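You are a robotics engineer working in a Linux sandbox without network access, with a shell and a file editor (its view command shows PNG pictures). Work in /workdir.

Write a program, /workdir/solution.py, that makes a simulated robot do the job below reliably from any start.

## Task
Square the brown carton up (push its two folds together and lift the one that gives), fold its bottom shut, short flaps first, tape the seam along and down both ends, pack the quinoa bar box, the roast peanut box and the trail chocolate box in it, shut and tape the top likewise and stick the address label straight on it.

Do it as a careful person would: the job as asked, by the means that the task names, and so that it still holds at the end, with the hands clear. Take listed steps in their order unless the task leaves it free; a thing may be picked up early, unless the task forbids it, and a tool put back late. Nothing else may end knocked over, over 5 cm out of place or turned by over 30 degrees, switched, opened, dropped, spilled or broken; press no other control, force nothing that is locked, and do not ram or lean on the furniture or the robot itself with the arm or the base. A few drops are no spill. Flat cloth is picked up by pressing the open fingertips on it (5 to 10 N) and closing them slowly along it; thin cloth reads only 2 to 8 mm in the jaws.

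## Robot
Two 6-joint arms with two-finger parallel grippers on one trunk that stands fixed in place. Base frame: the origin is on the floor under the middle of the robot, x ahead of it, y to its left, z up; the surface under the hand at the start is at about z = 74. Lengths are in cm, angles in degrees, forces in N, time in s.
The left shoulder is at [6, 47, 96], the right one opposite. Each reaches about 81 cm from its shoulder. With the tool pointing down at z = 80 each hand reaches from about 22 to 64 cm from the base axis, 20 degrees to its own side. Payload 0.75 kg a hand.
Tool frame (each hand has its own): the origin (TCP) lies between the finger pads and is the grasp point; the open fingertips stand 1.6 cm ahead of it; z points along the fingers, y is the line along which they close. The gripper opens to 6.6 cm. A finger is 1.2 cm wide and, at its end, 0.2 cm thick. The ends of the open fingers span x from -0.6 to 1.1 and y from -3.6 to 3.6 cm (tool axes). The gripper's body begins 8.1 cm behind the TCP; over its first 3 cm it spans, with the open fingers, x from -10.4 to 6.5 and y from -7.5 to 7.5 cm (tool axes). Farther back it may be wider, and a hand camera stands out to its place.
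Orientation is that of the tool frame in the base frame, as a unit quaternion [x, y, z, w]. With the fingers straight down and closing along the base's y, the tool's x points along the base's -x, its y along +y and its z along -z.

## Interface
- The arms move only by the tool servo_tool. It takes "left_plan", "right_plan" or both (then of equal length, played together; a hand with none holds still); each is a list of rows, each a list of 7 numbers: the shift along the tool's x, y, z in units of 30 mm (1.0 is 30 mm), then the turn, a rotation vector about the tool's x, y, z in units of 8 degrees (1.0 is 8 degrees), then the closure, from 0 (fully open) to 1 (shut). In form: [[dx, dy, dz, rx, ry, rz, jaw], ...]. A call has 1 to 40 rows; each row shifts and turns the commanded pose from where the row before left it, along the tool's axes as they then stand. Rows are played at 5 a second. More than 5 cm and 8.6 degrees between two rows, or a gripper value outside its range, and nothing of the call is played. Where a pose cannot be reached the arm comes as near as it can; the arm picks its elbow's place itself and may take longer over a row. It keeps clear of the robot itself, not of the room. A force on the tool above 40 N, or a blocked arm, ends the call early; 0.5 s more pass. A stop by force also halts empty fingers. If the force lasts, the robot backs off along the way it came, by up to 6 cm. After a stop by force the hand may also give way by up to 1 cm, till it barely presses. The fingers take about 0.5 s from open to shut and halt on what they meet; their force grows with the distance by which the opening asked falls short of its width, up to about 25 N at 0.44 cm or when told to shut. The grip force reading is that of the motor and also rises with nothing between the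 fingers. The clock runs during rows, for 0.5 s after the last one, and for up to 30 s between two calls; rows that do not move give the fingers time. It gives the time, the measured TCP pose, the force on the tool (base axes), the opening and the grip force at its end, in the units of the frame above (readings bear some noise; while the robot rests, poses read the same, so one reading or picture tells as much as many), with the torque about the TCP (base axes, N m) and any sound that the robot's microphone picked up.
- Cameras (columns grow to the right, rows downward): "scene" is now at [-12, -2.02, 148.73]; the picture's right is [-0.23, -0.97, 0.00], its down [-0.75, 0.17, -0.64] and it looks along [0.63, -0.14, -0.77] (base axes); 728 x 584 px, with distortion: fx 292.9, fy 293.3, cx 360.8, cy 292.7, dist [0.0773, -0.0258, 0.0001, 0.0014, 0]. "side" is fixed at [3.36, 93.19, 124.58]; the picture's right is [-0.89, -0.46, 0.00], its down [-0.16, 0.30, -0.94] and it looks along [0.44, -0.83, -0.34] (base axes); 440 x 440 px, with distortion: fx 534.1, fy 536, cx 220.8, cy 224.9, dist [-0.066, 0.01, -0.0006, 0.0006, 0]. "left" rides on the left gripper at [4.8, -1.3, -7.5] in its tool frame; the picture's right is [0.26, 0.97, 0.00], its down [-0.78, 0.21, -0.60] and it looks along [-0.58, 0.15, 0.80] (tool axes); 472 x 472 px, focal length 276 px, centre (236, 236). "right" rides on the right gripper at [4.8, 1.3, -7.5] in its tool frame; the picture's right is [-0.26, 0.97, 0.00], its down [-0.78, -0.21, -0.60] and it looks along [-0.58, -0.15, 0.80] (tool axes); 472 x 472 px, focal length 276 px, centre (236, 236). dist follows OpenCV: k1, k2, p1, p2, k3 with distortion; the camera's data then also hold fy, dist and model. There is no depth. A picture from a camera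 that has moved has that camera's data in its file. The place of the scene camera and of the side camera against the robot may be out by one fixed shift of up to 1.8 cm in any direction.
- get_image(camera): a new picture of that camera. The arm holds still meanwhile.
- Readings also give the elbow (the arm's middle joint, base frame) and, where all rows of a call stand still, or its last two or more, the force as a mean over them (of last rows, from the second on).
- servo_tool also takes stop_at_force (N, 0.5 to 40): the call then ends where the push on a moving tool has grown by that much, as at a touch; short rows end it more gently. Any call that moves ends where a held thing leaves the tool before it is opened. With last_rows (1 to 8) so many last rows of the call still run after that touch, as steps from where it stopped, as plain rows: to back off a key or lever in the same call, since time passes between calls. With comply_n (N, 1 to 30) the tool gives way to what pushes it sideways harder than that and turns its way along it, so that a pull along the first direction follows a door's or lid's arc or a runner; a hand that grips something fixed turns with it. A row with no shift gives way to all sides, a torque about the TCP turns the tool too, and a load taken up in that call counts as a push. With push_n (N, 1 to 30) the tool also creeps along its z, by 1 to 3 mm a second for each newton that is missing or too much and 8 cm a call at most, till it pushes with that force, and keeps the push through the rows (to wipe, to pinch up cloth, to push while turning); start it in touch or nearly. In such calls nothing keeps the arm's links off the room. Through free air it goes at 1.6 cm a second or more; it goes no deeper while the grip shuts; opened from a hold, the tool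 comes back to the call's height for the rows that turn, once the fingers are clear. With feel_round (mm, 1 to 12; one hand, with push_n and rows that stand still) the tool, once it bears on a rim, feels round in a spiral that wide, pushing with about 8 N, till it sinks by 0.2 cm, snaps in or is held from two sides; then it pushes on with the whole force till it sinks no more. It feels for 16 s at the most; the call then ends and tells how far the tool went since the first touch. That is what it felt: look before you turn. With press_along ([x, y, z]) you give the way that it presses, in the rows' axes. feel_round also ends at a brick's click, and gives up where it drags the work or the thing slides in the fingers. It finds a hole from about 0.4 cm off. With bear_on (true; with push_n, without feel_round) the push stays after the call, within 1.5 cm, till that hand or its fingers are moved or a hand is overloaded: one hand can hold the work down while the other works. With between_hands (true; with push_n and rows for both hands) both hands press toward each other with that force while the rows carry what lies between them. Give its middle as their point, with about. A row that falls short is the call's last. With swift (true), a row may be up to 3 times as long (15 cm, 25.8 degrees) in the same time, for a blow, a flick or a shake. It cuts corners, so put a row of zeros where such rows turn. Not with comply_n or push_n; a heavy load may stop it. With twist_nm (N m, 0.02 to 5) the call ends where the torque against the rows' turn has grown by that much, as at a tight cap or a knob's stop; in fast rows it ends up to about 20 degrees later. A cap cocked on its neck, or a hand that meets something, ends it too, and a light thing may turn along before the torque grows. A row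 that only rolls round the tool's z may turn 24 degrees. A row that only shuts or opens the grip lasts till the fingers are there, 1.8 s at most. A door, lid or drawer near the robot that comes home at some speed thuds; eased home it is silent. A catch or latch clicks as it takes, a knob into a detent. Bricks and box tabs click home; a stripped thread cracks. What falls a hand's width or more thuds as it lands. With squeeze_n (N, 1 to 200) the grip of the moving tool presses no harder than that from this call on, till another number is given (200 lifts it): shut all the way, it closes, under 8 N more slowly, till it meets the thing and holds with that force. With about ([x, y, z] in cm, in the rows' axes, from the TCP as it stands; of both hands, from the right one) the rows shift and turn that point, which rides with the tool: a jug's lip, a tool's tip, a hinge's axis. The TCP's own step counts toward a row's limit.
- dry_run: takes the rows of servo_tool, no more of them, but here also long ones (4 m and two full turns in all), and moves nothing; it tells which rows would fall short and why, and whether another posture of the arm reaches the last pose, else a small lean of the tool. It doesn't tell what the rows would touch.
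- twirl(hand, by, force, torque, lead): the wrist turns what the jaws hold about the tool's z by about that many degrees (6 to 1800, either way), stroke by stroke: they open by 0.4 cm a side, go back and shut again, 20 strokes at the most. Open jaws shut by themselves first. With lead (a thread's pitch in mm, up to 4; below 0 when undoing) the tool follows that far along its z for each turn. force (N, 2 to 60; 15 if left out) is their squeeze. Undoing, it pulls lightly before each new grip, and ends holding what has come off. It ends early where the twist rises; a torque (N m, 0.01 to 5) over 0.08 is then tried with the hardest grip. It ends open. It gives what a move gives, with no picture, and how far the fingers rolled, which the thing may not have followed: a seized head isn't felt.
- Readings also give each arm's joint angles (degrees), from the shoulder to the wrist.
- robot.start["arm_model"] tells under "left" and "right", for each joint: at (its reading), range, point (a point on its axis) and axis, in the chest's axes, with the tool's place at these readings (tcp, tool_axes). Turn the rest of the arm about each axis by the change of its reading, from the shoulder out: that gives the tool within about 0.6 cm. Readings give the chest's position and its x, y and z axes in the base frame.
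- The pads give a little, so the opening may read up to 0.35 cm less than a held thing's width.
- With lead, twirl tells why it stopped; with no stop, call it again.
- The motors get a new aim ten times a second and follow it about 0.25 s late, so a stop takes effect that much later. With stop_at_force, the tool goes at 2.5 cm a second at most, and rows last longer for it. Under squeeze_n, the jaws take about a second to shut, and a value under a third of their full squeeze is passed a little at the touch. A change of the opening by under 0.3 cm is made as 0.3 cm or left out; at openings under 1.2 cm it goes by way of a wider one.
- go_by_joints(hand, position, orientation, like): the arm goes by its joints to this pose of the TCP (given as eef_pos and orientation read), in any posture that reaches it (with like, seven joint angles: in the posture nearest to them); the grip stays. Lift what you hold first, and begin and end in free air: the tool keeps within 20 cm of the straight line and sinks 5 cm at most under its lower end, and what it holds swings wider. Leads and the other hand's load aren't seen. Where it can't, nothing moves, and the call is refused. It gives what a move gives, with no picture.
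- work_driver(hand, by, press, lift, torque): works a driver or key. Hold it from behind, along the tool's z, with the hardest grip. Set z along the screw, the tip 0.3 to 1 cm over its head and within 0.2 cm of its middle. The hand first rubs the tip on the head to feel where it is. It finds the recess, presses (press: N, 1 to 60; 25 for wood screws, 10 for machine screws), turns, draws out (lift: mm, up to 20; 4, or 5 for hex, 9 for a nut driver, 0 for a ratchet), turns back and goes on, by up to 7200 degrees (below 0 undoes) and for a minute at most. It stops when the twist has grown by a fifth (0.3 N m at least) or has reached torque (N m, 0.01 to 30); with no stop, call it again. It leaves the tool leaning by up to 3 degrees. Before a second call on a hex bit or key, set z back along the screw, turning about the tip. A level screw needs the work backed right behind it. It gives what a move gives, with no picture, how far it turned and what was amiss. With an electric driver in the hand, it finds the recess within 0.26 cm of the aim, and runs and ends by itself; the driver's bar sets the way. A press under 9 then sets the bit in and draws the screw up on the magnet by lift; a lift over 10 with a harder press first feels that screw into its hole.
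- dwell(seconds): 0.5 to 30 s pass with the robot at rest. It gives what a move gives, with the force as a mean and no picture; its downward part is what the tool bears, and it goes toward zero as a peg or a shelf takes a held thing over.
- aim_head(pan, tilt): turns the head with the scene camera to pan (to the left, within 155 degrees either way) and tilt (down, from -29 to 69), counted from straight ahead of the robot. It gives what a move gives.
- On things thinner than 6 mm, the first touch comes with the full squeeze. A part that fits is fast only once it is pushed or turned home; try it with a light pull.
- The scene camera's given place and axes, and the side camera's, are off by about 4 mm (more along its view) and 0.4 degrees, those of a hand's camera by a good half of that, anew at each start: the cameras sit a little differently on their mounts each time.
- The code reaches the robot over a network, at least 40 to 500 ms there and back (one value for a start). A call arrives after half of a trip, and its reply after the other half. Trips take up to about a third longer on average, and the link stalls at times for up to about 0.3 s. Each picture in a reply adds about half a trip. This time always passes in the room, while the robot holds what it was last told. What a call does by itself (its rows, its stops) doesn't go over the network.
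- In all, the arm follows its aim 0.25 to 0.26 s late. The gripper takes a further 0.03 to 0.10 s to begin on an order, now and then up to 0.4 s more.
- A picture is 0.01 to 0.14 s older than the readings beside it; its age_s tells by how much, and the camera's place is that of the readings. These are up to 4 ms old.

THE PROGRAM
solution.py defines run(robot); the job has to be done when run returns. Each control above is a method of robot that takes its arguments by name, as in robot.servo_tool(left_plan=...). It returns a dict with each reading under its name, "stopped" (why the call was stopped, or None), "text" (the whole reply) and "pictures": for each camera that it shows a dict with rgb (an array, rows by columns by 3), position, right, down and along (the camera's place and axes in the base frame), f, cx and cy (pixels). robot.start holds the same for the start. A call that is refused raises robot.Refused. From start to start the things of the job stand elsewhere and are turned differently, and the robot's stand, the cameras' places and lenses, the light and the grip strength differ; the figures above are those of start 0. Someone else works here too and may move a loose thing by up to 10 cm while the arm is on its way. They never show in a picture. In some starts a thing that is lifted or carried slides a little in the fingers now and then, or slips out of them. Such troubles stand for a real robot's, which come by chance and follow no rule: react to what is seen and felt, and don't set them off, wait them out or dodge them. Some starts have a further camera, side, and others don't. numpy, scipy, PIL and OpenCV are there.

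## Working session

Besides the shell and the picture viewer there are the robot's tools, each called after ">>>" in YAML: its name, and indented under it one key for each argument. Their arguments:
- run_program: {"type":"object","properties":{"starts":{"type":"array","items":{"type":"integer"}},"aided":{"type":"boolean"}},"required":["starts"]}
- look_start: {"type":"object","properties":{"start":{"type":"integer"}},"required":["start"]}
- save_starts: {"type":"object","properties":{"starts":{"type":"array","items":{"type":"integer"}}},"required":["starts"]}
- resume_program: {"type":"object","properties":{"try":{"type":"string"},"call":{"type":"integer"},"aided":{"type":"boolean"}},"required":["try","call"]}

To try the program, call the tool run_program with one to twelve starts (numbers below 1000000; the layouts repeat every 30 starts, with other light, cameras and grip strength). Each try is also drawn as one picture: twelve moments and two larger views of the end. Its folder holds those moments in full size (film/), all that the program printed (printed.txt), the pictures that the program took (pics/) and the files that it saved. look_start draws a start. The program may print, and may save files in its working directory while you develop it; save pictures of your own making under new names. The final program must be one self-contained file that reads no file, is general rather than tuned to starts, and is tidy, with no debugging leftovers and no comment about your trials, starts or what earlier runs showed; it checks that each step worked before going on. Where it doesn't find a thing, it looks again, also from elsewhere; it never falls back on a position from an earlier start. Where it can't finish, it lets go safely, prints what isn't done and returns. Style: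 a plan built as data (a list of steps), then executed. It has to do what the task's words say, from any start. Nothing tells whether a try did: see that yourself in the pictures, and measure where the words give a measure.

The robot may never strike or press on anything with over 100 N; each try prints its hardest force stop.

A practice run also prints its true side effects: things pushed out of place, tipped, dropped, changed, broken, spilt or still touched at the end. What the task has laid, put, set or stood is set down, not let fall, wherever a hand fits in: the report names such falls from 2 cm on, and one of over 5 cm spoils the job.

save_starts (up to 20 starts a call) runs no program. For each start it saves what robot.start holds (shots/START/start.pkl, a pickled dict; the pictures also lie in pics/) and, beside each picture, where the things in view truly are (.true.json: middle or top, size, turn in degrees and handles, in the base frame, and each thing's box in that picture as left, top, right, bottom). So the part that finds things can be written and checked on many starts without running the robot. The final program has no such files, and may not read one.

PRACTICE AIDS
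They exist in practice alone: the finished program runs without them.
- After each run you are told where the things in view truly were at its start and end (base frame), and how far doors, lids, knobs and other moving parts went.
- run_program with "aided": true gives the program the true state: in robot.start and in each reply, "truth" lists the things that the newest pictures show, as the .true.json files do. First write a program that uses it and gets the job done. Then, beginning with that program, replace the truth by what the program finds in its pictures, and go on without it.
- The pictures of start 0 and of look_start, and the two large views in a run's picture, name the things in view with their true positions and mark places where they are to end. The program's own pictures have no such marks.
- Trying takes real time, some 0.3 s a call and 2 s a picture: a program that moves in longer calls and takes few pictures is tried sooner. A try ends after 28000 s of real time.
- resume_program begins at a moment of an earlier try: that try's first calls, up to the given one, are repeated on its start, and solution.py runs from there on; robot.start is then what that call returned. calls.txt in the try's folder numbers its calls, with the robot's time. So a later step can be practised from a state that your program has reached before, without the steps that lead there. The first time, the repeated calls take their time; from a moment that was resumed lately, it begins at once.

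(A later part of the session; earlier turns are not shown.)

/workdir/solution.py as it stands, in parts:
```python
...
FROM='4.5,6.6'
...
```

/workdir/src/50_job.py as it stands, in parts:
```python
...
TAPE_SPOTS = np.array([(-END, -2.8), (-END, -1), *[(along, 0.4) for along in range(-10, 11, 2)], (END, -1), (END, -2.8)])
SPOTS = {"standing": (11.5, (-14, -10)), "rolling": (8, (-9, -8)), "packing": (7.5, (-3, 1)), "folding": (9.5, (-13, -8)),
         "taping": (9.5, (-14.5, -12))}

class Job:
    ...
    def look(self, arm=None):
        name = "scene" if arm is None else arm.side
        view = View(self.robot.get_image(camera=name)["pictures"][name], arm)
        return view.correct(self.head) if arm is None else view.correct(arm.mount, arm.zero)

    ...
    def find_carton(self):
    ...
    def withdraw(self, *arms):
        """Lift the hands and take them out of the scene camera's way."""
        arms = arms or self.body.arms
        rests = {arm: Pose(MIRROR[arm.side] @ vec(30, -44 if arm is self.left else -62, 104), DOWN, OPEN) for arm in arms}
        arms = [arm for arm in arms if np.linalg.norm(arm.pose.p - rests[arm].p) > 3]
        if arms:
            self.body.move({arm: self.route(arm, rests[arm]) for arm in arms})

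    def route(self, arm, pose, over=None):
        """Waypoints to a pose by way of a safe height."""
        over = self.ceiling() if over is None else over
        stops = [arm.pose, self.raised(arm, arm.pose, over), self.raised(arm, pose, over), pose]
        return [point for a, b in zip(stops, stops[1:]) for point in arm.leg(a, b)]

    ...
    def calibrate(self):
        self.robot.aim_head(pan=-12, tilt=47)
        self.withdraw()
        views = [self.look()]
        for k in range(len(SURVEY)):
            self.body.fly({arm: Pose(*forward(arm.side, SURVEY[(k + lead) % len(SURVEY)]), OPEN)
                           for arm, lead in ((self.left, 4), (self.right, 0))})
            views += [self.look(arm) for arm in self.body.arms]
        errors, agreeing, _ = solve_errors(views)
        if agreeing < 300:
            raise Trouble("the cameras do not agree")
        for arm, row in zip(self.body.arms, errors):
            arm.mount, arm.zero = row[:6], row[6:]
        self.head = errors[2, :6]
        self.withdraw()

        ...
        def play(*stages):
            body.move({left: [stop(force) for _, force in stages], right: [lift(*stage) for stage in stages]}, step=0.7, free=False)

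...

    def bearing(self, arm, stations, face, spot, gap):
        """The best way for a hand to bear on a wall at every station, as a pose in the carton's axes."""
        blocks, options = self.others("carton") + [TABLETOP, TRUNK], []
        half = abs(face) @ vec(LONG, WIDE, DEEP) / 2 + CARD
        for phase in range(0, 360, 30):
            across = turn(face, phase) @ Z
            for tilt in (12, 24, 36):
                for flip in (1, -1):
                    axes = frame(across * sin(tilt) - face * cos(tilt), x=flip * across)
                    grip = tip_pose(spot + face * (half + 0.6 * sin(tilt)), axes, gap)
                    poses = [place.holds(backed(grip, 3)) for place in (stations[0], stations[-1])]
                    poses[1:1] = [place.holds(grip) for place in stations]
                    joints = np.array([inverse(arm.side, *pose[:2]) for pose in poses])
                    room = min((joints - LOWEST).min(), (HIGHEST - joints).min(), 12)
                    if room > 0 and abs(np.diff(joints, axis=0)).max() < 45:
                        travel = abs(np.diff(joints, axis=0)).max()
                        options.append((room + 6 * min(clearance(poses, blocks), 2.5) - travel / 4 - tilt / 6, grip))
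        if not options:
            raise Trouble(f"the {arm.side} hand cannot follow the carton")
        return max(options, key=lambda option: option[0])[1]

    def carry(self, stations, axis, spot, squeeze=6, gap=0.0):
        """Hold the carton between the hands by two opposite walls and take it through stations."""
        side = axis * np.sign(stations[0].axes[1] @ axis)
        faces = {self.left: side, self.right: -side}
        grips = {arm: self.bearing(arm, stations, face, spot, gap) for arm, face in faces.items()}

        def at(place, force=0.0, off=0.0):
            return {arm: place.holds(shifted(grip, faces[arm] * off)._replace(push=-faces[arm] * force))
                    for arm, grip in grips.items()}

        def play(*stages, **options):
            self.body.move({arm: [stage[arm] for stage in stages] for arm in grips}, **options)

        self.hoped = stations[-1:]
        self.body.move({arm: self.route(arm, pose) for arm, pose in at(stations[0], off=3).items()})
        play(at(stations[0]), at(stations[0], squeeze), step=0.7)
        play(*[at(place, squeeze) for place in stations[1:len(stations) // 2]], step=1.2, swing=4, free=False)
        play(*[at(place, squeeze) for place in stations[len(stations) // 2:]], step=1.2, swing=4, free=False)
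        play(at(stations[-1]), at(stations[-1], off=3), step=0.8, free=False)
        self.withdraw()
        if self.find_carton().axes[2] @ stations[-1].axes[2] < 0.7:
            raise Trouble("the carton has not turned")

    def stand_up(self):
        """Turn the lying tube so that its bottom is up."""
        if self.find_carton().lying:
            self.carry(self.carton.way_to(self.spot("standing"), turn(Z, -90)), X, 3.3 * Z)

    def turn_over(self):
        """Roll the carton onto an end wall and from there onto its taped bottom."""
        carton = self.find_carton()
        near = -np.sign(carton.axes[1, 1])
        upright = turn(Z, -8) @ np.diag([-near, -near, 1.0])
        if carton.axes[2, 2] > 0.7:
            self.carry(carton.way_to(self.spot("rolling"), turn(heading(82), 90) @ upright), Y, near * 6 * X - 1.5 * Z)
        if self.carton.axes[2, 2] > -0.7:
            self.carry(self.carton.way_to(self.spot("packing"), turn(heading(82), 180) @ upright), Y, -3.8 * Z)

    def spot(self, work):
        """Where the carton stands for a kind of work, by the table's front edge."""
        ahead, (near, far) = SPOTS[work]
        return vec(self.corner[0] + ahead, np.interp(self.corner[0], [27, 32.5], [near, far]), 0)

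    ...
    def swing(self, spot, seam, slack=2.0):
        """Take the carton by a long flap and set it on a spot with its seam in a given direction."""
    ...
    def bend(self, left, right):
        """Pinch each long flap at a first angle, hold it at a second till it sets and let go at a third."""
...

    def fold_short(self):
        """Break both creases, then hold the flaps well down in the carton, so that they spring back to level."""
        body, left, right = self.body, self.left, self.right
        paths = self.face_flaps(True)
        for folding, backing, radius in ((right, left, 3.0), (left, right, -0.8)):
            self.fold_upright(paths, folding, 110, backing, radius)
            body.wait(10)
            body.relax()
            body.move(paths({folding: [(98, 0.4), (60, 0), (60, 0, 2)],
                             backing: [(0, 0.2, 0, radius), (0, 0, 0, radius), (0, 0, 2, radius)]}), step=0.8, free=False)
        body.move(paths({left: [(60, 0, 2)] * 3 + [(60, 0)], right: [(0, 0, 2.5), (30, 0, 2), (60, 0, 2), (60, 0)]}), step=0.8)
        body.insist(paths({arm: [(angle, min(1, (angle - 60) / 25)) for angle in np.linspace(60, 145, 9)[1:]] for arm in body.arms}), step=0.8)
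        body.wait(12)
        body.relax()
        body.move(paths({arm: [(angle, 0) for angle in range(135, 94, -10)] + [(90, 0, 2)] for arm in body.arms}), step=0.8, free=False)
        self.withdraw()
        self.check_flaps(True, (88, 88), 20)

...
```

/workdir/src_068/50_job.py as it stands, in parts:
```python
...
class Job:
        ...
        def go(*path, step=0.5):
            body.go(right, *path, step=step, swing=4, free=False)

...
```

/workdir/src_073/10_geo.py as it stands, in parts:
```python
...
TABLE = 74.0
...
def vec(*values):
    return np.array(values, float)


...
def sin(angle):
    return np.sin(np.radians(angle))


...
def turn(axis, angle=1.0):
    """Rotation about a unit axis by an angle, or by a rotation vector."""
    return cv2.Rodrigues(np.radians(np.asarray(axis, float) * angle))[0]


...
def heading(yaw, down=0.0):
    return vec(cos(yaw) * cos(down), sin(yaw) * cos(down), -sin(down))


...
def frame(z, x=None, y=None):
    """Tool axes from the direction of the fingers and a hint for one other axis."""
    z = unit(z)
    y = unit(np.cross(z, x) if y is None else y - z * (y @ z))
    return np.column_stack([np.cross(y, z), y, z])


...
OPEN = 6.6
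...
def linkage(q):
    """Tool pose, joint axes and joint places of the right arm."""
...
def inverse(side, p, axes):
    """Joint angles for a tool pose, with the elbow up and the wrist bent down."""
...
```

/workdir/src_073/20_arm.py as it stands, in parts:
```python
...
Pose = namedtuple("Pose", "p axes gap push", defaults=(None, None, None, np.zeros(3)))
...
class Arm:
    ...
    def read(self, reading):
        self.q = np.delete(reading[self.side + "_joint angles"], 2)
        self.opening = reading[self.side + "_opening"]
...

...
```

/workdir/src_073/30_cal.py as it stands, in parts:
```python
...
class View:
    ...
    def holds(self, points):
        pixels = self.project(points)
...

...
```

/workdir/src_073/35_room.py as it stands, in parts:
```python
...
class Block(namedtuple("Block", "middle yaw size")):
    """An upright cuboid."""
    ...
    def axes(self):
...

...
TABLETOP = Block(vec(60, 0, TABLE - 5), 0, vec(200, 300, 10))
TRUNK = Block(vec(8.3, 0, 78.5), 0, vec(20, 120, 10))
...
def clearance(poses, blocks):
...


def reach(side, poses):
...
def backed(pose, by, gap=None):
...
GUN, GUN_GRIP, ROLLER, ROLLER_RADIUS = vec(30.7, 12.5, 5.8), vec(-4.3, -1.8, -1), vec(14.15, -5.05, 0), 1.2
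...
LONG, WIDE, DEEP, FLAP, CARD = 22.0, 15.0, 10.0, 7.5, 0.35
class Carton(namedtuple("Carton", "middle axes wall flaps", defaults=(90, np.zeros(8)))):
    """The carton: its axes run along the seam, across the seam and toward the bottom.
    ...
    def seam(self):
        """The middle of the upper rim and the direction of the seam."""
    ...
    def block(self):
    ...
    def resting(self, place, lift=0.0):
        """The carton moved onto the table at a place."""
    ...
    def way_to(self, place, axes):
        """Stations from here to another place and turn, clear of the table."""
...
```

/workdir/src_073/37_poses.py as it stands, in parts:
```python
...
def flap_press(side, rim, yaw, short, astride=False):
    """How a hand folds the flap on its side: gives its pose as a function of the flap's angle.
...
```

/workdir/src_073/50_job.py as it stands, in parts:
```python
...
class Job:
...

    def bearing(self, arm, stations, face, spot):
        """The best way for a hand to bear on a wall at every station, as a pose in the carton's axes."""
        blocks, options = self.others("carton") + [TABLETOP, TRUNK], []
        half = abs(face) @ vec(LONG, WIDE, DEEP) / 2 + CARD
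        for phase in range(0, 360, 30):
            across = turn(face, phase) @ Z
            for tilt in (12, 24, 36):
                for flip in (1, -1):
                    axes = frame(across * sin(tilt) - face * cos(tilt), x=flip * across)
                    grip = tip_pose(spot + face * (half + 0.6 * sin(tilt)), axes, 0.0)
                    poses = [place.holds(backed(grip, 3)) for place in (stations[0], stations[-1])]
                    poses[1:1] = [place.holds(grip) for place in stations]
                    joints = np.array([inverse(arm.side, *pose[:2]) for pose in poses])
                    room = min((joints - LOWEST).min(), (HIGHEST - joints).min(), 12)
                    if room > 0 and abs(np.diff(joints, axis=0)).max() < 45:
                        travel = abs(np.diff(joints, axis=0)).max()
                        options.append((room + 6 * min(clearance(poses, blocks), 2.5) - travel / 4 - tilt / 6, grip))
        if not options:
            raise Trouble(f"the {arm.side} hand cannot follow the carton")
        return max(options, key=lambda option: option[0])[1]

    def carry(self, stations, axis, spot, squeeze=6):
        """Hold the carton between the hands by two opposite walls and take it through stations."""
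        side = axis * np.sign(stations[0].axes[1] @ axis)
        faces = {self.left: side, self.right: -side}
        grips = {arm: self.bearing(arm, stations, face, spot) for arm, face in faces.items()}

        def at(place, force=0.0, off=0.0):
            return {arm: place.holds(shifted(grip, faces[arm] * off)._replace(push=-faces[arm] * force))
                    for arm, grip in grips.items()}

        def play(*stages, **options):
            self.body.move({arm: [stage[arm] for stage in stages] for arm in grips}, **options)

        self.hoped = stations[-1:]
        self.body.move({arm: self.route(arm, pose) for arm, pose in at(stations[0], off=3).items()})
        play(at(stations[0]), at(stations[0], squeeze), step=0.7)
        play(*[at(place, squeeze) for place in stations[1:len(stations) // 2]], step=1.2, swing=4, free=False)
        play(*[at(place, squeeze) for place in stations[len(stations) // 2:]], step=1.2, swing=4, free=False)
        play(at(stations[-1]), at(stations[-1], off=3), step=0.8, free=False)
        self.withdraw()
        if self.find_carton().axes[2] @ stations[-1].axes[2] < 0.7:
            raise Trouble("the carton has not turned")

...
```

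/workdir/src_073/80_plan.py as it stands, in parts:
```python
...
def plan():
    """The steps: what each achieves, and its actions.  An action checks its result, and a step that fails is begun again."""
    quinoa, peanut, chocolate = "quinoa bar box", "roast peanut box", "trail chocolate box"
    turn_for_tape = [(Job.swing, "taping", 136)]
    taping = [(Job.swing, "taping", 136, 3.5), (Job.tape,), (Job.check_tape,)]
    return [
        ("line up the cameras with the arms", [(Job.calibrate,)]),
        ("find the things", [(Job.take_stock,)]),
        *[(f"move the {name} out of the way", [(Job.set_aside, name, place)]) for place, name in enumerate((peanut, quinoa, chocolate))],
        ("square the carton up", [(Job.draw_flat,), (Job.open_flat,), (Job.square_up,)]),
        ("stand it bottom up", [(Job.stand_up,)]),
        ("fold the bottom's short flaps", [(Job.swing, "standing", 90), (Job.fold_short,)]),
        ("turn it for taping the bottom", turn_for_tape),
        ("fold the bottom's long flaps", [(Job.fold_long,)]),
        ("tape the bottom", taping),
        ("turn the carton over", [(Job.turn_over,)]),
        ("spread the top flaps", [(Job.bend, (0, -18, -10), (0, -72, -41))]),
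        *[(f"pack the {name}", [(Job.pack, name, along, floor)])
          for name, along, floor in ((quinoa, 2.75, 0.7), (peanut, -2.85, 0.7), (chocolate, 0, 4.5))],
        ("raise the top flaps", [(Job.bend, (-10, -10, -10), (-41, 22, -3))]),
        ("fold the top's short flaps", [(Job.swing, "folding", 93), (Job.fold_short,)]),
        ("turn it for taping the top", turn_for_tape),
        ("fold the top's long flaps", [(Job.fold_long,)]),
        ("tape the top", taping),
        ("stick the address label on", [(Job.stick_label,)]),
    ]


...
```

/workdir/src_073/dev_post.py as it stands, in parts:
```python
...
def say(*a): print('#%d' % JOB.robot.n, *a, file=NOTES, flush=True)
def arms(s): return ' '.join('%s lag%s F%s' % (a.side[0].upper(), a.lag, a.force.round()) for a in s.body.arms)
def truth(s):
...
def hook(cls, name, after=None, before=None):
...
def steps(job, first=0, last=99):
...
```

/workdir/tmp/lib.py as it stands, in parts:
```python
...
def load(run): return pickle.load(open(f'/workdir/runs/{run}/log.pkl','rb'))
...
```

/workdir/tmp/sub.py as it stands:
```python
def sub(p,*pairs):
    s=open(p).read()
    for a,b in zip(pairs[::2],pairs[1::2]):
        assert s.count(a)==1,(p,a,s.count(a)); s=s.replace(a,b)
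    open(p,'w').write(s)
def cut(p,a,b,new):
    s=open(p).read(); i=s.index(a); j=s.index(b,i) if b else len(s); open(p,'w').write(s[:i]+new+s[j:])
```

View /workdir/tmp/a.png

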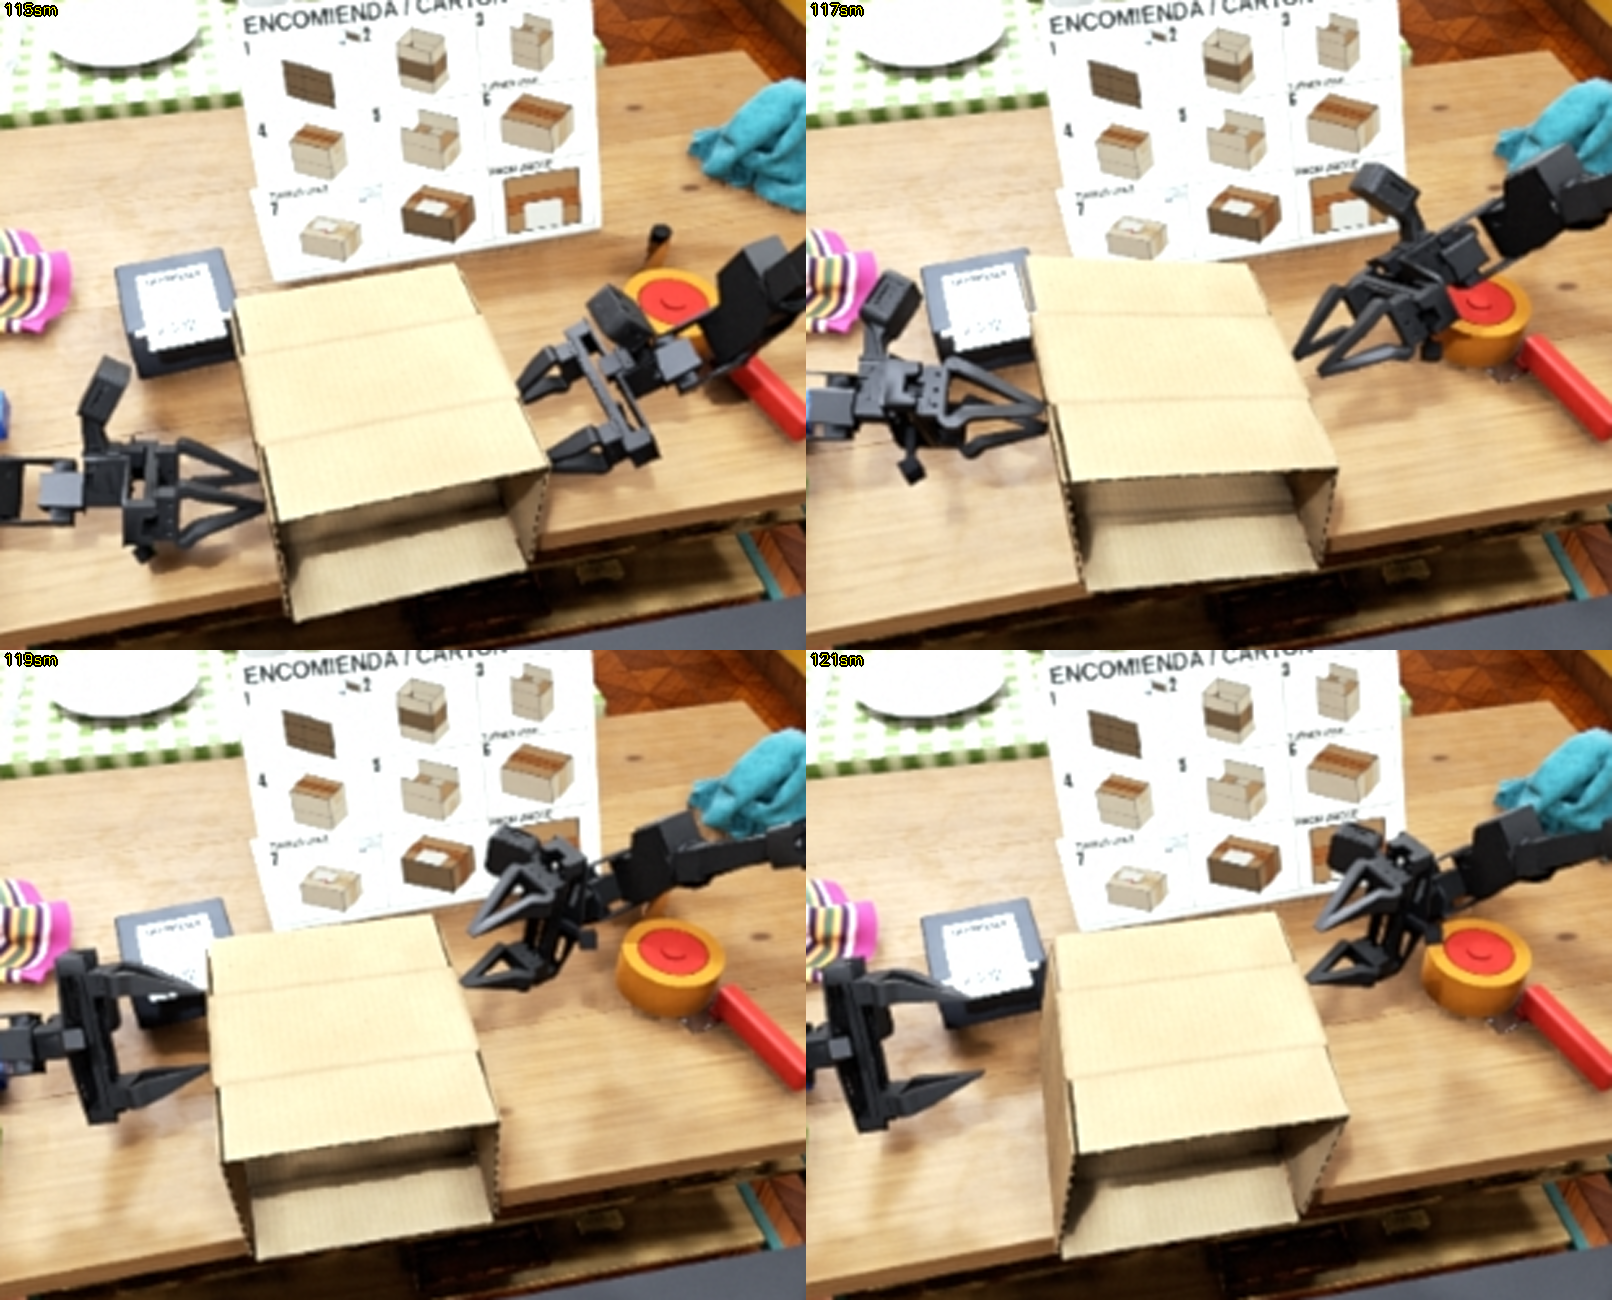

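```bash
cd /workdir && cat > tmp/k12.py <<'E'
exec(open('tmp/lib.py').read())
for x0,y0,ys in ((27,25.5,-14),(32.5,35.5,-10),(32.5,25.5,-10)):
  for yaw in (-86,-95):
    a=heading(yaw); fold=vec(x0+8,min(y0-30.5,-.5),TABLE)
    c=Carton(None,np.column_stack([a,Z,np.cross(a,Z)]),88).resting(fold+11.5*a)
    st=c.way_to(vec(x0+11.5,ys,0),turn(Z,-90))
    for flip in (1,-1):
      for skew in range(-45,46,15):
        g=Pose(vec(0,(WIDE+CARD)/2,DEEP/2+FLAP-2.2),frame(-Z,x=flip*X)@turn(Y,skew),0.0)
        P=[s.holds(g) for s in st]; P[:3]=[p._replace(axes=turn(c.axes[:,0],-18)@P[0].axes) for p in P[:3]]
        P=[backed(P[0],5)]+P+[backed(P[-1],5)]
        Q=np.array([inverse('right',*p[:2]) for p in P])
        if reach('right',P)>0: print(x0,yaw,flip,skew,'reach %.0f clear %.1f'%(reach('right',P),clearance(P,[TRUNK,TABLETOP])),Q[0].round(),Q[6].round(),Q[-1].round(),abs(np.diff(Q,axis=0)).max().round(), P[0].axes[:,2])
E
python3 tmp/k12.py
```

```text
27 -86 1 -30 reach 8 clear 0.7 [  90.    5.  161. -121.   67.   87.] [ 50. -12. 125. -25.  16. -33.] [ 27.  19.  79.  28.  70. -70.] 71.0 [ 0.8  0.6 -0.3]
27 -86 1 -15 reach 23 clear 1.1 [ 98.   9. 149. -94.  69.  71.] [ 58.  -8. 117. -44.  37. -12.] [ 33.  25.  64.  13.  82. -57.] 31.0 [ 0.9  0.3 -0.3]
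27 -86 1 0 reach 21 clear 1.4 [ 98.  15. 135. -77.  77.  60.] [ 64.  -0. 108. -47.  57.  -6.] [ 39.  36.  45.  -0.  99. -51.] 21.0 [ 0.9  0.1 -0.3]
27 -86 -1 30 reach 8 clear 0.7 [  90.    5.  161. -121.   67.  -93.] [ 50. -12. 125. -25.  16. 147.] [ 27.  19.  79.  28.  70. 110.] 291.0 [ 0.8  0.6 -0.3]
27 -95 1 -30 reach 15 clear 0.7 [ 100.   10.  150. -100.   70.   79.] [ 55. -11. 124. -41.  23. -13.] [ 27.  19.  79.  28.  70. -70.] 43.0 [ 0.9  0.4 -0.3]
27 -95 1 -15 reach 35 clear 1.1 [102.  15. 137. -81.  75.  66.] [ 62.  -6. 115. -47.  45.  -5.] [ 33.  25.  64.  13.  82. -57.] 25.0 [ 0.9  0.2 -0.3]
27 -95 1 0 reach 21 clear 1.4 [100.  22. 123. -68.  84.  56.] [ 67.   2. 105. -48.  64.  -3.] [ 39.  36.  45.   0.  99. -51.] 19.0 [ 0.9 -0.1 -0.3]
27 -95 -1 30 reach 1 clear 0.7 [ 100.   10.  150. -100.   70. -101.] [ 55. -11. 124. -41.  23. 167.] [ 27.  19.  79.  28.  70. 110.] 317.0 [ 0.9  0.4 -0.3]
32.5 -86 1 -30 reach 6 clear 2.3 [  75.   10.  150. -134.   60.   85.] [ 48.   0. 111. -17.  16. -43.] [ 28.  34.  54.  27.  78. -64.] 80.0 [ 0.8  0.6 -0.3]
32.5 -86 -1 30 reach 6 clear 2.3 [  75.   10.  150. -134.   60.  -95.] [ 48.   0. 111. -17.  16. 137.] [ 28.  34.  54.  27.  78. 116.] 283.0 [ 0.8  0.6 -0.3]
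32.5 -95 1 -45 reach 0 clear 1.3 [  76.   13.  152. -142.   65.   93.] [  44.   -1.  116.   51.    8. -110.] [ 23.  30.  69.  45.  67. -80.] 209.0 [ 0.7  0.6 -0.2]
32.5 -95 1 -30 reach 14 clear 1.5 [  86.   14.  142. -112.   64.   76.] [ 52.   1. 110. -34.  22. -22.] [ 28.  34.  54.  27.  78. -64.] 50.0 [ 0.9  0.4 -0.3]
32.5 -95 -1 30 reach 10 clear 1.5 [  86.   14.  142. -112.   64. -104.] [ 52.   1. 110. -34.  22. 158.] [ 28.  34.  54.  27.  78. 116.] 311.0 [ 0.9  0.4 -0.3]
32.5 -95 -1 45 reach 0 clear 1.3 [  76.   13.  152. -142.   65.  -87.] [ 44.  -1. 116.  51.   8.  70.] [ 23.  30.  69.  45.  67. 100.] 209.0 [ 0.7  0.6 -0.2]
32.5 -86 1 -30 reach 3 clear 2.3 [  71.    6.  159. -140.   63.   89.] [ 45.  -2. 115. -10.  15. -51.] [ 28.  34.  54.  27.  78. -64.] 94.0 [ 0.8  0.6 -0.3]
32.5 -86 -1 30 reach 3 clear 2.3 [  71.    6.  159. -140.   63.  -91.] [ 45.  -2. 115. -10.  15. 129.] [ 28.  34.  54.  27.  78. 116.] 270.0 [ 0.8  0.6 -0.3]
32.5 -95 1 -30 reach 12 clear 1.5 [  85.   10.  151. -115.   65.   81.] [ 49.  -2. 114. -31.  20. -26.] [ 28.  34.  54.  27.  78. -64.] 56.0 [ 0.9  0.4 -0.3]
32.5 -95 -1 30 reach 12 clear 1.5 [  85.   10.  151. -115.   65.  -99.] [ 49.  -2. 114. -31.  20. 154.] [ 28.  34.  54.  27.  78. 116.] 306.0 [ 0.9  0.4 -0.3]
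```

```bash
cd /workdir && cat > tmp/k12.py <<'E'
exec(open('tmp/lib.py').read())
for x0,y0,spots in ((27,25.5,[(11.5,-14),(10.5,-14),(9.5,-13)]),(32.5,35.5,[(11.5,-10),(10.5,-11),(9.5,-10),(9.5,-8)]),(32.5,25.5,[(10.5,-11),(9.5,-10)])):
 for ah,ys in spots:
  rim=vec(x0+ah,ys,91.6)
  print(x0,y0,ah,ys,'fold',[[round(min(reach(s,[flap_press(s,rim+vec(dx,dy,0),yaw,True)(*st) for st in [(0,0,3),(0,0,2,-.8),(0,0,0,3),(25,),(50,0,2.5),(90,),(145,)]]) for dx,dy in ((0,0),))) for s in ('left','right')] for yaw in (83,90,97)])
  for yaw in (-84,-96):
    a=heading(yaw); fold=vec(x0+8,min(y0-30.5,-.5),TABLE)
    c=Carton(None,np.column_stack([a,Z,np.cross(a,Z)]),88).resting(fold+11.5*a)
    st=c.way_to(vec(x0+ah,ys,0),turn(Z,-90)); o=[]
    for skew in range(0,-31,-5):
        g=Pose(vec(0,(WIDE+CARD)/2,DEEP/2+FLAP-2.2),frame(-Z,x=X)@turn(Y,skew),0.0)
        P=[s.holds(g) for s in st]; P[:3]=[p._replace(axes=turn(c.axes[:,0],-18)@P[0].axes) for p in P[:3]]
        P=[backed(P[0],5)]+P+[backed(P[-1],5)]
        Q=np.array([inverse('right',*p[:2]) for p in P])
        o.append('%d:%.0f/%.0f'%(skew,reach('right',P),abs(np.diff(Q,axis=0)).max()))
    print('    ',yaw,*o)
E
python3 tmp/k12.py
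```

```text
27 25.5 11.5 -14 fold [[18, 17], [22, 21], [22, 25]]
     -84 0:21/22 -5:28/24 -10:25/27 -15:21/32 -20:17/40 -25:13/54 -30:7/81
     -96 0:21/19 -5:28/20 -10:33/22 -15:36/25 -20:31/28 -25:23/33 -30:16/41
27 25.5 10.5 -14 fold [[20, 16], [23, 20], [20, 24]]
     -84 0:23/22 -5:29/24 -10:25/27 -15:21/31 -20:17/39 -25:13/52 -30:7/77
     -96 0:23/19 -5:29/20 -10:35/22 -15:36/24 -20:31/28 -25:24/32 -30:17/40
27 25.5 9.5 -13 fold [[24, 14], [27, 19], [18, 23]]
     -84 0:24/22 -5:30/23 -10:25/26 -15:21/30 -20:17/37 -25:13/49 -30:8/72
     -96 0:24/18 -5:30/19 -10:35/21 -15:36/23 -20:32/27 -25:25/31 -30:17/38
32.5 35.5 11.5 -10 fold [[15, 23], [20, 28], [24, 33]]
     -84 0:-13/26 -5:-13/34 -10:-13/40 -15:-2/35 -20:13/44 -25:11/59 -30:4/90
     -96 0:-13/25 -5:-13/33 -10:-13/40 -15:-2/26 -20:13/30 -25:22/37 -30:15/48
32.5 35.5 10.5 -11 fold [[15, 22], [20, 27], [24, 31]]
     -84 0:-13/34 -5:-13/35 -10:-3/28 -15:13/34 -20:18/44 -25:11/59 -30:4/91
     -96 0:-13/33 -5:-13/34 -10:-3/24 -15:13/26 -20:22/30 -25:22/37 -30:15/48
32.5 35.5 9.5 -10 fold [[20, 21], [24, 26], [25, 30]]
     -84 0:-13/34 -5:-13/31 -10:1/28 -15:15/34 -20:19/42 -25:12/57 -30:5/86
     -96 0:-13/33 -5:-13/30 -10:1/22 -15:15/25 -20:24/29 -25:23/36 -30:16/46
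32.5 35.5 9.5 -8 fold [[24, 21], [28, 26], [24, 31]]
     -84 0:-13/26 -5:-13/35 -10:-13/33 -15:5/33 -20:17/41 -25:12/55 -30:6/81
     -96 0:-13/25 -5:-13/34 -10:-13/33 -15:5/24 -20:17/28 -25:24/35 -30:16/44
32.5 25.5 10.5 -11 fold [[15, 22], [20, 27], [24, 31]]
     -84 0:-13/36 -5:-13/37 -10:-3/30 -15:13/37 -20:15/48 -25:8/67 -30:1/108
     -96 0:-13/36 -5:-13/36 -10:-3/25 -15:13/27 -20:22/32 -25:20/40 -30:13/53
32.5 25.5 9.5 -10 fold [[20, 21], [24, 26], [25, 30]]
     -84 0:-13/37 -5:-13/33 -10:1/29 -15:15/36 -20:16/46 -25:9/64 -30:2/101
     -96 0:-13/36 -5:-13/32 -10:1/24 -15:15/27 -20:24/31 -25:21/38 -30:14/51
```

```bash
cd /workdir && python3 - <<'E'
exec(open('tmp/lib.py').read())
for run,ns in (('074_start3',(118,120)),('073_start3',(115,116,129,130,361,369))):
    D=load(run); Zr={a['side']:a['zero'] for a in D['snaps']['end']['arms']}
    for e in D['log']:
        if e['n'] in ns:
            q=np.delete(e['r']['right_joint angles'],2)+Zr['right']; p,A,sp,pl=linkage(q); print(e['n'],'wrist',pl[3],'z',A[:,2],'x',A[:,0],'elbow',pl[2],e['r']['right_force'], 'clear %.1f'%clearance([Pose(p,A,0)],[Block(vec(51.3,-49.6,76.9),15,GUN)]))
E
```

```text
118 wrist [ 53.8 -41.   91.9] z [-0.4  0.9  0. ] x [-0.9 -0.4 -0.1] elbow [ 31.8 -43.8 112.1] [-3.8, -3.2, 25.9] clear 8.9
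120 wrist [ 53.7 -44.8  92. ] z [-0.4  0.9  0. ] x [-0.9 -0.4 -0. ] elbow [ 31.8 -45.8 112.4] [-1.5, -2.6, 16.9] clear 8.0
115 wrist [ 53.6 -40.   91.1] z [-0.4  0.9  0. ] x [-0.9 -0.4 -0.1] elbow [ 32.  -43.2 111.7] [-4.7, -0.4, 18.3] clear 8.1
116 wrist [ 53.4 -44.7  90.6] z [-0.4  0.9  0. ] x [-0.9 -0.4 -0. ] elbow [ 32.2 -45.7 111.7] [2.8, -1.8, 4.5] clear 7.3
129 wrist [ 52.9 -40.1  89.8] z [-0.4  0.9  0. ] x [-0.9 -0.4  0. ] elbow [ 32.2 -43.1 111.3] [-4.0, -0.2, 2.5] clear 7.0
130 wrist [ 53.  -44.4  89.6] z [-0.4  0.9  0. ] x [-0.9 -0.4  0. ] elbow [ 32.4 -45.5 111.4] [4.3, 0.2, -3.3] clear 6.8
361 wrist [ 40.1 -36.   84.2] z [-0.1  0.9  0.4] x [-0.5 -0.3  0.8] elbow [ 30.5 -39.1 112.5] [-3.1, -6.1, 3.3] clear 7.0
369 wrist [ 40.6 -28.6  85.5] z [-0.   1.  -0.1] x [0.9 0.1 0.5] elbow [ 28.8 -34.9 112.4] [-5.7, -11.7, 4.8] clear 13.7
```

```bash
cd /workdir && cat > tmp/moved.py <<'E'
exec(open('tmp/lib.py').read())
D=load(sys.argv[1]); last={}
for v in D['views']:
    for k,t in v['truth'].items():
        if 'centre' in t and 'flap' not in k and 'wall' not in k and 'carton' not in k and (len(sys.argv)<3 or sys.argv[2] in k) and t['centre'][2]<83:
            now=np.r_[t['centre'],t.get('yaw',0)/10]
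            if k in last and abs(now-last[k][1]).max()>.15: print(last[k][0],v['name'],v['step'],k,last[k][1],now)
            last[k]=v['name'],now
E
python3 tmp/moved.py 073_start3
cat > tmp/e.py <<'E'
exec(open('tmp/sub.py').read())
J='src/50_job.py'
sub(J,'def bearing(self, arm, stations, face, spot, gap):','def bearing(self, arm, stations, face, spot):',
'0.6 * sin(tilt)), axes, gap)','0.6 * sin(tilt)), axes, 0.0)',
'''def carry(self, stations, axis, spot, squeeze=6, gap=0.0):
        """Hold the carton between the hands by two opposite walls and take it through stations."""
        side = axis * np.sign(stations[0].axes[1] @ axis)
''','''def carry(self, stations, spot):
        """Hold the carton between the hands by its long walls and take it through stations."""
        side, squeeze = Y * np.sign(stations[0].axes[1, 1]), 9
''',
'self.bearing(arm, stations, face, spot, gap) for','self.bearing(arm, stations, face, spot) for',
'''        play(*[at(place, squeeze) for place in stations[1:len(stations) // 2]], step=1.2, swing=4, free=False)
        play(*[at(place, squeeze) for place in stations[len(stations) // 2:]], step=1.2, swing=4, free=False)
''','''        play(*[at(place, squeeze) for place in stations[1:]], step=1.2, swing=4, free=False)
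''',
'@ upright), Y, near * 6','@ upright), near * 6','@ upright), Y, -3.8','@ upright), -3.8',
'''SPOTS = {"standing": (11.5, (-14, -10)), "rolling": (8, (-9, -8)), "packing": (7.5, (-3, 1)), "folding": (9.5, (-13, -8)),
         "taping": (9.5, (-14.5, -12))}''','''SPOTS = {"folding": (9.5, (-13, -8.5)), "taping": (9.5, (-14.5, -12)), "rolling": (8, (-9, -8)), "packing": (7.5, (-3, 1))}''')
cut(J,'    def stand_up(self):','    def turn_over','''    def stand_up(self):
        """Take the lying tube by its upper bottom flap and turn it so that its bottom is up."""
        body, arm, carton = self.body, self.right, self.find_carton()
        if not carton.lying:
            return
        stations = carton.way_to(self.spot("folding"), turn(Z, -90))
        grip = Pose(heading(carton.wall) * WIDE / 2 + vec(0, CARD / 2, DEEP / 2 + FLAP - 2.2), frame(-Z, x=X) @ turn(Y, -18), 0.0)
        first, *poses = [place.holds(grip) for place in stations[:1] + stations[3:]]
        first = first._replace(axes=turn(carton.axes[:, 0], -18) @ first.axes)      # pitched, so that the hand clears the trunk
        body.go(arm, *self.route(arm, backed(first, 5, OPEN)))
        body.go(arm, first._replace(gap=OPEN), step=1.0)
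        body.go(arm, Pose(gap=0.0), squeeze_n=20)
        self.hoped = stations[-1:]
        body.go(arm, *poses, step=1.0, swing=3, free=False)
        body.go(arm, Pose(gap=OPEN), free=False)
        body.go(arm, backed(poses[-1], 5, OPEN))
        self.check_turned(stations[-1])

''')
sub(J,'''        self.withdraw()
        if self.find_carton().axes[2] @ stations[-1].axes[2] < 0.7:
''','''        self.check_turned(stations[-1])

    def check_turned(self, goal):
        self.things["carton"] = goal.block()
        self.withdraw()
        if self.find_carton().axes[2] @ goal.axes[2] < 0.7:
''')
sub('src/80_plan.py','(Job.swing, "standing", 90), (Job.fold_short,)]','*short_flaps]','(Job.swing, "folding", 93), (Job.fold_short,)]','*short_flaps]',
'(-41, 22, -3)','(-41, 10, -10)',
'''    turn_for_tape =''','''    short_flaps = [(Job.free_short,), (Job.swing, "folding", 91), (Job.fold_short,)]
    turn_for_tape =''')
s=open('src/80_plan.py').read().replace('[*short_flaps]','short_flaps'); open('src/80_plan.py','w').write(s)
sub(J,'''    def fold_short(self):''','''    def free_short(self):
        """After a failed try, splay the long flaps: one that leans inward stops the short ones with its ends."""
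        if self.attempt % 2:
            self.swing("packing", 174)
            self.bend((0, -24, -10), (0, -24, -10))

    def fold_short(self):''')
E
python3 tmp/e.py; sh tmp/fall.sh
```

```text
038l.png 047s.png 2 set_aside roast peanut box [41.7 12.8 76.  -1.3] [37.5 28.1 76.  -8.9]
050l.png 059s.png 3 set_aside quinoa bar box [41.2  2.2 75.9 -3.8] [46.9 27.9 75.9 -9. ]
060s.png 066s.png 4 set_aside trail chocolate box [53.   5.4 75.5 -8.3] [50.5  8.5 75.5 -8.2]
068l.png 077s.png 4 set_aside trail chocolate box [50.5  8.5 75.5 -8.2] [56.5 28.2 75.5 -8.9]
088s.png 093shold.png 5 square_up red tape gun [ 51.3 -49.6  76.9   1.5] [ 51.6 -49.8  76.9   1.3]
276r.png 352s.png 10 check_tape red tape gun [ 51.6 -49.8  76.9   1.3] [ 51.9 -49.2  76.9   1.6]
389l.png 398l.png 13 pack quinoa bar box [46.9 27.9 75.9 -9. ] [37.4  0.4 76.5 -9.3]
403l.png 412l.png 14 pack roast peanut box [37.5 28.1 76.  -8.9] [43.  -0.2 76.7 -9.3]
417l.png 426l.png 15 pack trail chocolate box [56.5 28.2 75.5 -8.9] [39.9  0.2 80.  -9.3]
428s.png 433shold.png 16 bend quinoa bar box [37.3  0.4 76.5 -9.2] [37.1  0.4 76.6 -9.2]
428s.png 433shold.png 16 bend trail chocolate box [39.9  0.2 80.  -9.3] [39.9  0.4 80.  -9.2]
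433shold.png 439s.png 16 bend trail chocolate box [39.9  0.4 80.  -9.2] [40.2  0.8 80.  -9.1]
446s.png 451shold.png 16 bend quinoa bar box [37.1  0.4 76.5 -9.2] [37.3  1.  76.5 -9.1]
446s.png 451shold.png 16 bend roast peanut box [42.9 -0.2 76.7 -9.3] [43.   0.6 76.7 -9.2]
446s.png 451shold.png 16 bend trail chocolate box [40.2  0.8 80.  -9.1] [40.4  1.5 80.  -9. ]
451shold.png 457s.png 16 bend quinoa bar box [37.3  1.  76.5 -9.1] [37.8  3.4 76.5 -9.6]
451shold.png 457s.png 16 bend roast peanut box [43.   0.6 76.7 -9.2] [43.4  2.4 76.7 -9.8]
451shold.png 457s.png 16 bend trail chocolate box [40.4  1.5 80.  -9. ] [40.9  3.6 80.  -9.6]
458s.png 466s.png 17 fold_short quinoa bar box [37.8  3.4 76.5 -9.6] [ 41.2  -4.9  76.5 -17.3]
458s.png 466s.png 17 fold_short roast peanut box [43.4  2.4 76.7 -9.8] [ 41.5 -10.6  76.7 -17.4]
458s.png 466s.png 17 fold_short trail chocolate box [40.9  3.6 80.  -9.6] [ 42.1  -7.9  80.  -17.2]
467s.png 475strouble.png 17 fold_short quinoa bar box [ 41.2  -4.9  76.5 -17.3] [ 41.7  -3.6  76.5 -17.5]
467s.png 475strouble.png 17 fold_short roast peanut box [ 41.5 -10.6  76.7 -17.4] [ 41.8  -9.2  76.7 -17.7]
467s.png 475strouble.png 17 fold_short trail chocolate box [ 42.1  -7.9  80.  -17.2] [ 42.5  -6.6  80.  -17.5]
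482s.png 490strouble.png 17 fold_short quinoa bar box [ 41.7  -3.6  76.5 -17.5] [ 42.4  -3.1  76.5 -17.7]
482s.png 490strouble.png 17 fold_short roast peanut box [ 41.8  -9.2  76.7 -17.7] [ 42.2  -8.8  76.7 -17.9]
482s.png 490strouble.png 17 fold_short trail chocolate box [ 42.5  -6.6  80.  -17.5] [ 43.   -6.2  80.  -17.7]
490strouble.png 496s.png 17 fold_short trail chocolate box [ 43.   -6.2  80.  -17.7] [ 43.1  -6.4  80.  -17.8]
496s.png 504s.png 17 fold_short quinoa bar box [ 42.4  -3.1  76.5 -17.7] [ 41.   -4.3  76.5 -17.2]
496s.png 504s.png 17 fold_short roast peanut box [ 42.2  -8.8  76.7 -17.9] [ 41.3 -10.   76.7 -17.4]
496s.png 504s.png 17 fold_short trail chocolate box [ 43.1  -6.4  80.  -17.8] [ 41.9  -7.5  80.  -17.3]
505s.png 513strouble.png 17 fold_short quinoa bar box [ 41.   -4.3  76.5 -17.2] [ 41.8  -3.   76.5 -17.4]
505s.png 513strouble.png 17 fold_short roast peanut box [ 41.3 -10.   76.7 -17.4] [ 41.9  -8.7  76.7 -17.6]
505s.png 513strouble.png 17 fold_short trail chocolate box [ 41.9  -7.5  80.  -17.3] [ 42.6  -6.3  80.  -17.5]
519s.png 527s.png 17 fold_short quinoa bar box [ 41.8  -3.   76.5 -17.4] [ 41.2  -5.2  76.5 -17.2]
519s.png 527s.png 17 fold_short roast peanut box [ 41.9  -8.7  76.7 -17.7] [ 41.5 -10.8  76.7 -17.4]
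519s.png 527s.png 17 fold_short trail chocolate box [ 42.6  -6.3  80.  -17.5] [ 42.1  -8.4  80.  -17.2]
528s.png 536strouble.png 17 fold_short quinoa bar box [ 41.2  -5.2  76.5 -17.2] [ 41.6  -4.   76.5 -17.5]
528s.png 536strouble.png 17 fold_short roast peanut box [ 41.5 -10.8  76.7 -17.4] [ 41.7  -9.6  76.7 -17.7]
528s.png 536strouble.png 17 fold_short trail chocolate box [ 42.1  -8.4  80.  -17.2] [ 42.4  -7.2  80.  -17.5]
0: end at call 503 21 stick_label {('11 turn_over', 'right', 'platform'): 0.3}
1: end at call 527 21 stick_label 
2: end at call 505 21 stick_label 
3: end at call 505 21 stick_label 
4: end at call 503 21 stick_label 
5: end at call 509 21 stick_label {('11 turn_over', 'right', 'platform'): 0.3}
6: end at call 509 21 stick_label {('11 turn_over', 'right', 'platform'): 0.3}
7: end at call 504 21 stick_label 
8: end at call 497 21 stick_label 
9: end at call 507 21 stick_label {('11 turn_over', 'right', 'platform'): 0.3}
10: end at call 505 21 stick_label 
11: end at call 502 21 stick_label 
```

```bash
cd /workdir && cat > exp/su.py <<'E'
PICS = 2
def dev(job):
    on = [1]
    hook(Body, 'move', lambda *a: on[0] and (job.look(None, 'm'), say(job.left.tip, job.right.tip, job.right.opening, arms(job), truth(job))))
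    job.stand_up(); on[0] = 0
    print(job.carton.middle, job.carton.seam[1], job.carton.wall, job.spot('folding'))
    if FROM == 'free':
        job.attempt = 1; job.free_short(); job.attempt = 0; steps(job, 7, 7)
E
python3 tmp/mk.py su 073_start3 6 free
```

```text
resume 073_start3 call 110
```

>>> resume_program:
  try: "073_start3"
  call: 110
  aided: true

```text
start 3: the program ran to its end; ended at 736 s after 174 calls; force stops 0; side effects: none; picture: runs/075_start3/film.png
truly, at the start (base frame, cm): brown carton middle [51.4, -16.3, 74.2], turned -88.0 degrees; quinoa bar box middle [41.2, 2.2, 75.9], turned -38.0 degrees; brown carton inside top [46.9, -16.4, 81.8], turned -88.0 degrees; roast peanut box middle [41.7, 12.8, 76.0], turned -13.0 degrees; trail chocolate box middle [53.0, 5.4, 75.5], turned -83.0 degrees; address label middle [62.7, 4.5, 81.5], turned -84.0 degrees; brown carton back wall middle [51.9, -31.2, 75.1], turned to 178.0 degrees (shut 90.0, open 0.0); brown carton back bottom flap middle [43.0, -31.5, 75.1], turned to 0.0 degrees (shut 90.0, open 0.0); brown carton right bottom flap middle [43.5, -35.0, 74.4], turned to -0.0 degrees (shut 90.0, open 0.0); brown carton back top flap middle [60.7, -31.0, 75.1], turned to 0.0 degrees (shut 90.0, open 0.0); red tape gun middle [51.3, -49.6, 76.9], turned 15.0 degrees; brown carton front bottom flap middle [42.5, -16.5, 74.2], turned to 0.0 degrees (shut 90.0, open 0.0); brown carton left wall middle [51.3, -12.8, 74.8], turned to 2.0 degrees (shut 90.0, open 0.0); brown carton left bottom flap middle [42.8, -13.0, 74.8], turned to 0.0 degrees (shut 90.0, open 0.0); brown carton front top flap middle [60.3, -16.0, 74.2], turned to 0.0 degrees (shut 90.0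, open 0.0); brown carton left top flap middle [59.8, -12.5, 74.8], turned to 0.0 degrees (shut 90.0, open 0.0)
truly, at the end (base frame, cm): brown carton middle [34.1, -8.1, 86.6], turned -89.0 degrees; quinoa bar box middle [46.9, 27.9, 75.9], turned -90.0 degrees; brown carton inside top [41.8, -7.9, 91.1], turned -89.0 degrees; roast peanut box middle [37.5, 28.1, 76.0], turned -89.0 degrees; trail chocolate box middle [56.5, 28.2, 75.5], turned -89.0 degrees; address label middle [62.7, 4.5, 81.5], turned -84.0 degrees; red tape gun middle [51.6, -49.8, 76.9], turned 13.0 degrees
truly, parts that move: brown carton back wall turns from 90 (shut) to 0 (open) degrees: 178 at the start, 88.3 to 178 on the way, 91.3 at the end; brown carton back bottom flap turns from 90 (shut) to 0 (open) degrees: 0 at the start, -21.4 to 0 on the way, -9.6 at the end; brown carton right bottom flap turns from 90 (shut) to 0 (open) degrees: -0 at the start, -0 to 148.2 on the way, 90.1 at the end; brown carton back top flap turns from 90 (shut) to 0 (open) degrees: 0 at the start, 0 to 5.3 on the way, 0.5 at the end; brown carton front bottom flap turns from 90 (shut) to 0 (open) degrees: 0 at the start, -20.6 to 0.4 on the way, -9.1 at the end; brown carton left wall turns from 90 (shut) to 0 (open) degrees: 2 at the start, 2 to 91.7 on the way, 88.7 at the end; brown carton left bottom flap turns from 90 (shut) to 0 (open) degrees: 0 at the start, 0 to 138.1 on the way, 83.7 at the end; brown carton front top flap turns from 90 (shut) to 0 (open) degrees: 0 at the start, 0 to 1.4 on the way, 0.9 at the end
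[43.  -8.8 86.5] 90.5 88.75 [42.5 -8.5  0. ]
#202 7 fold_short TROUBLE a flap has sprung back
end at call 284 7 fold_short
```

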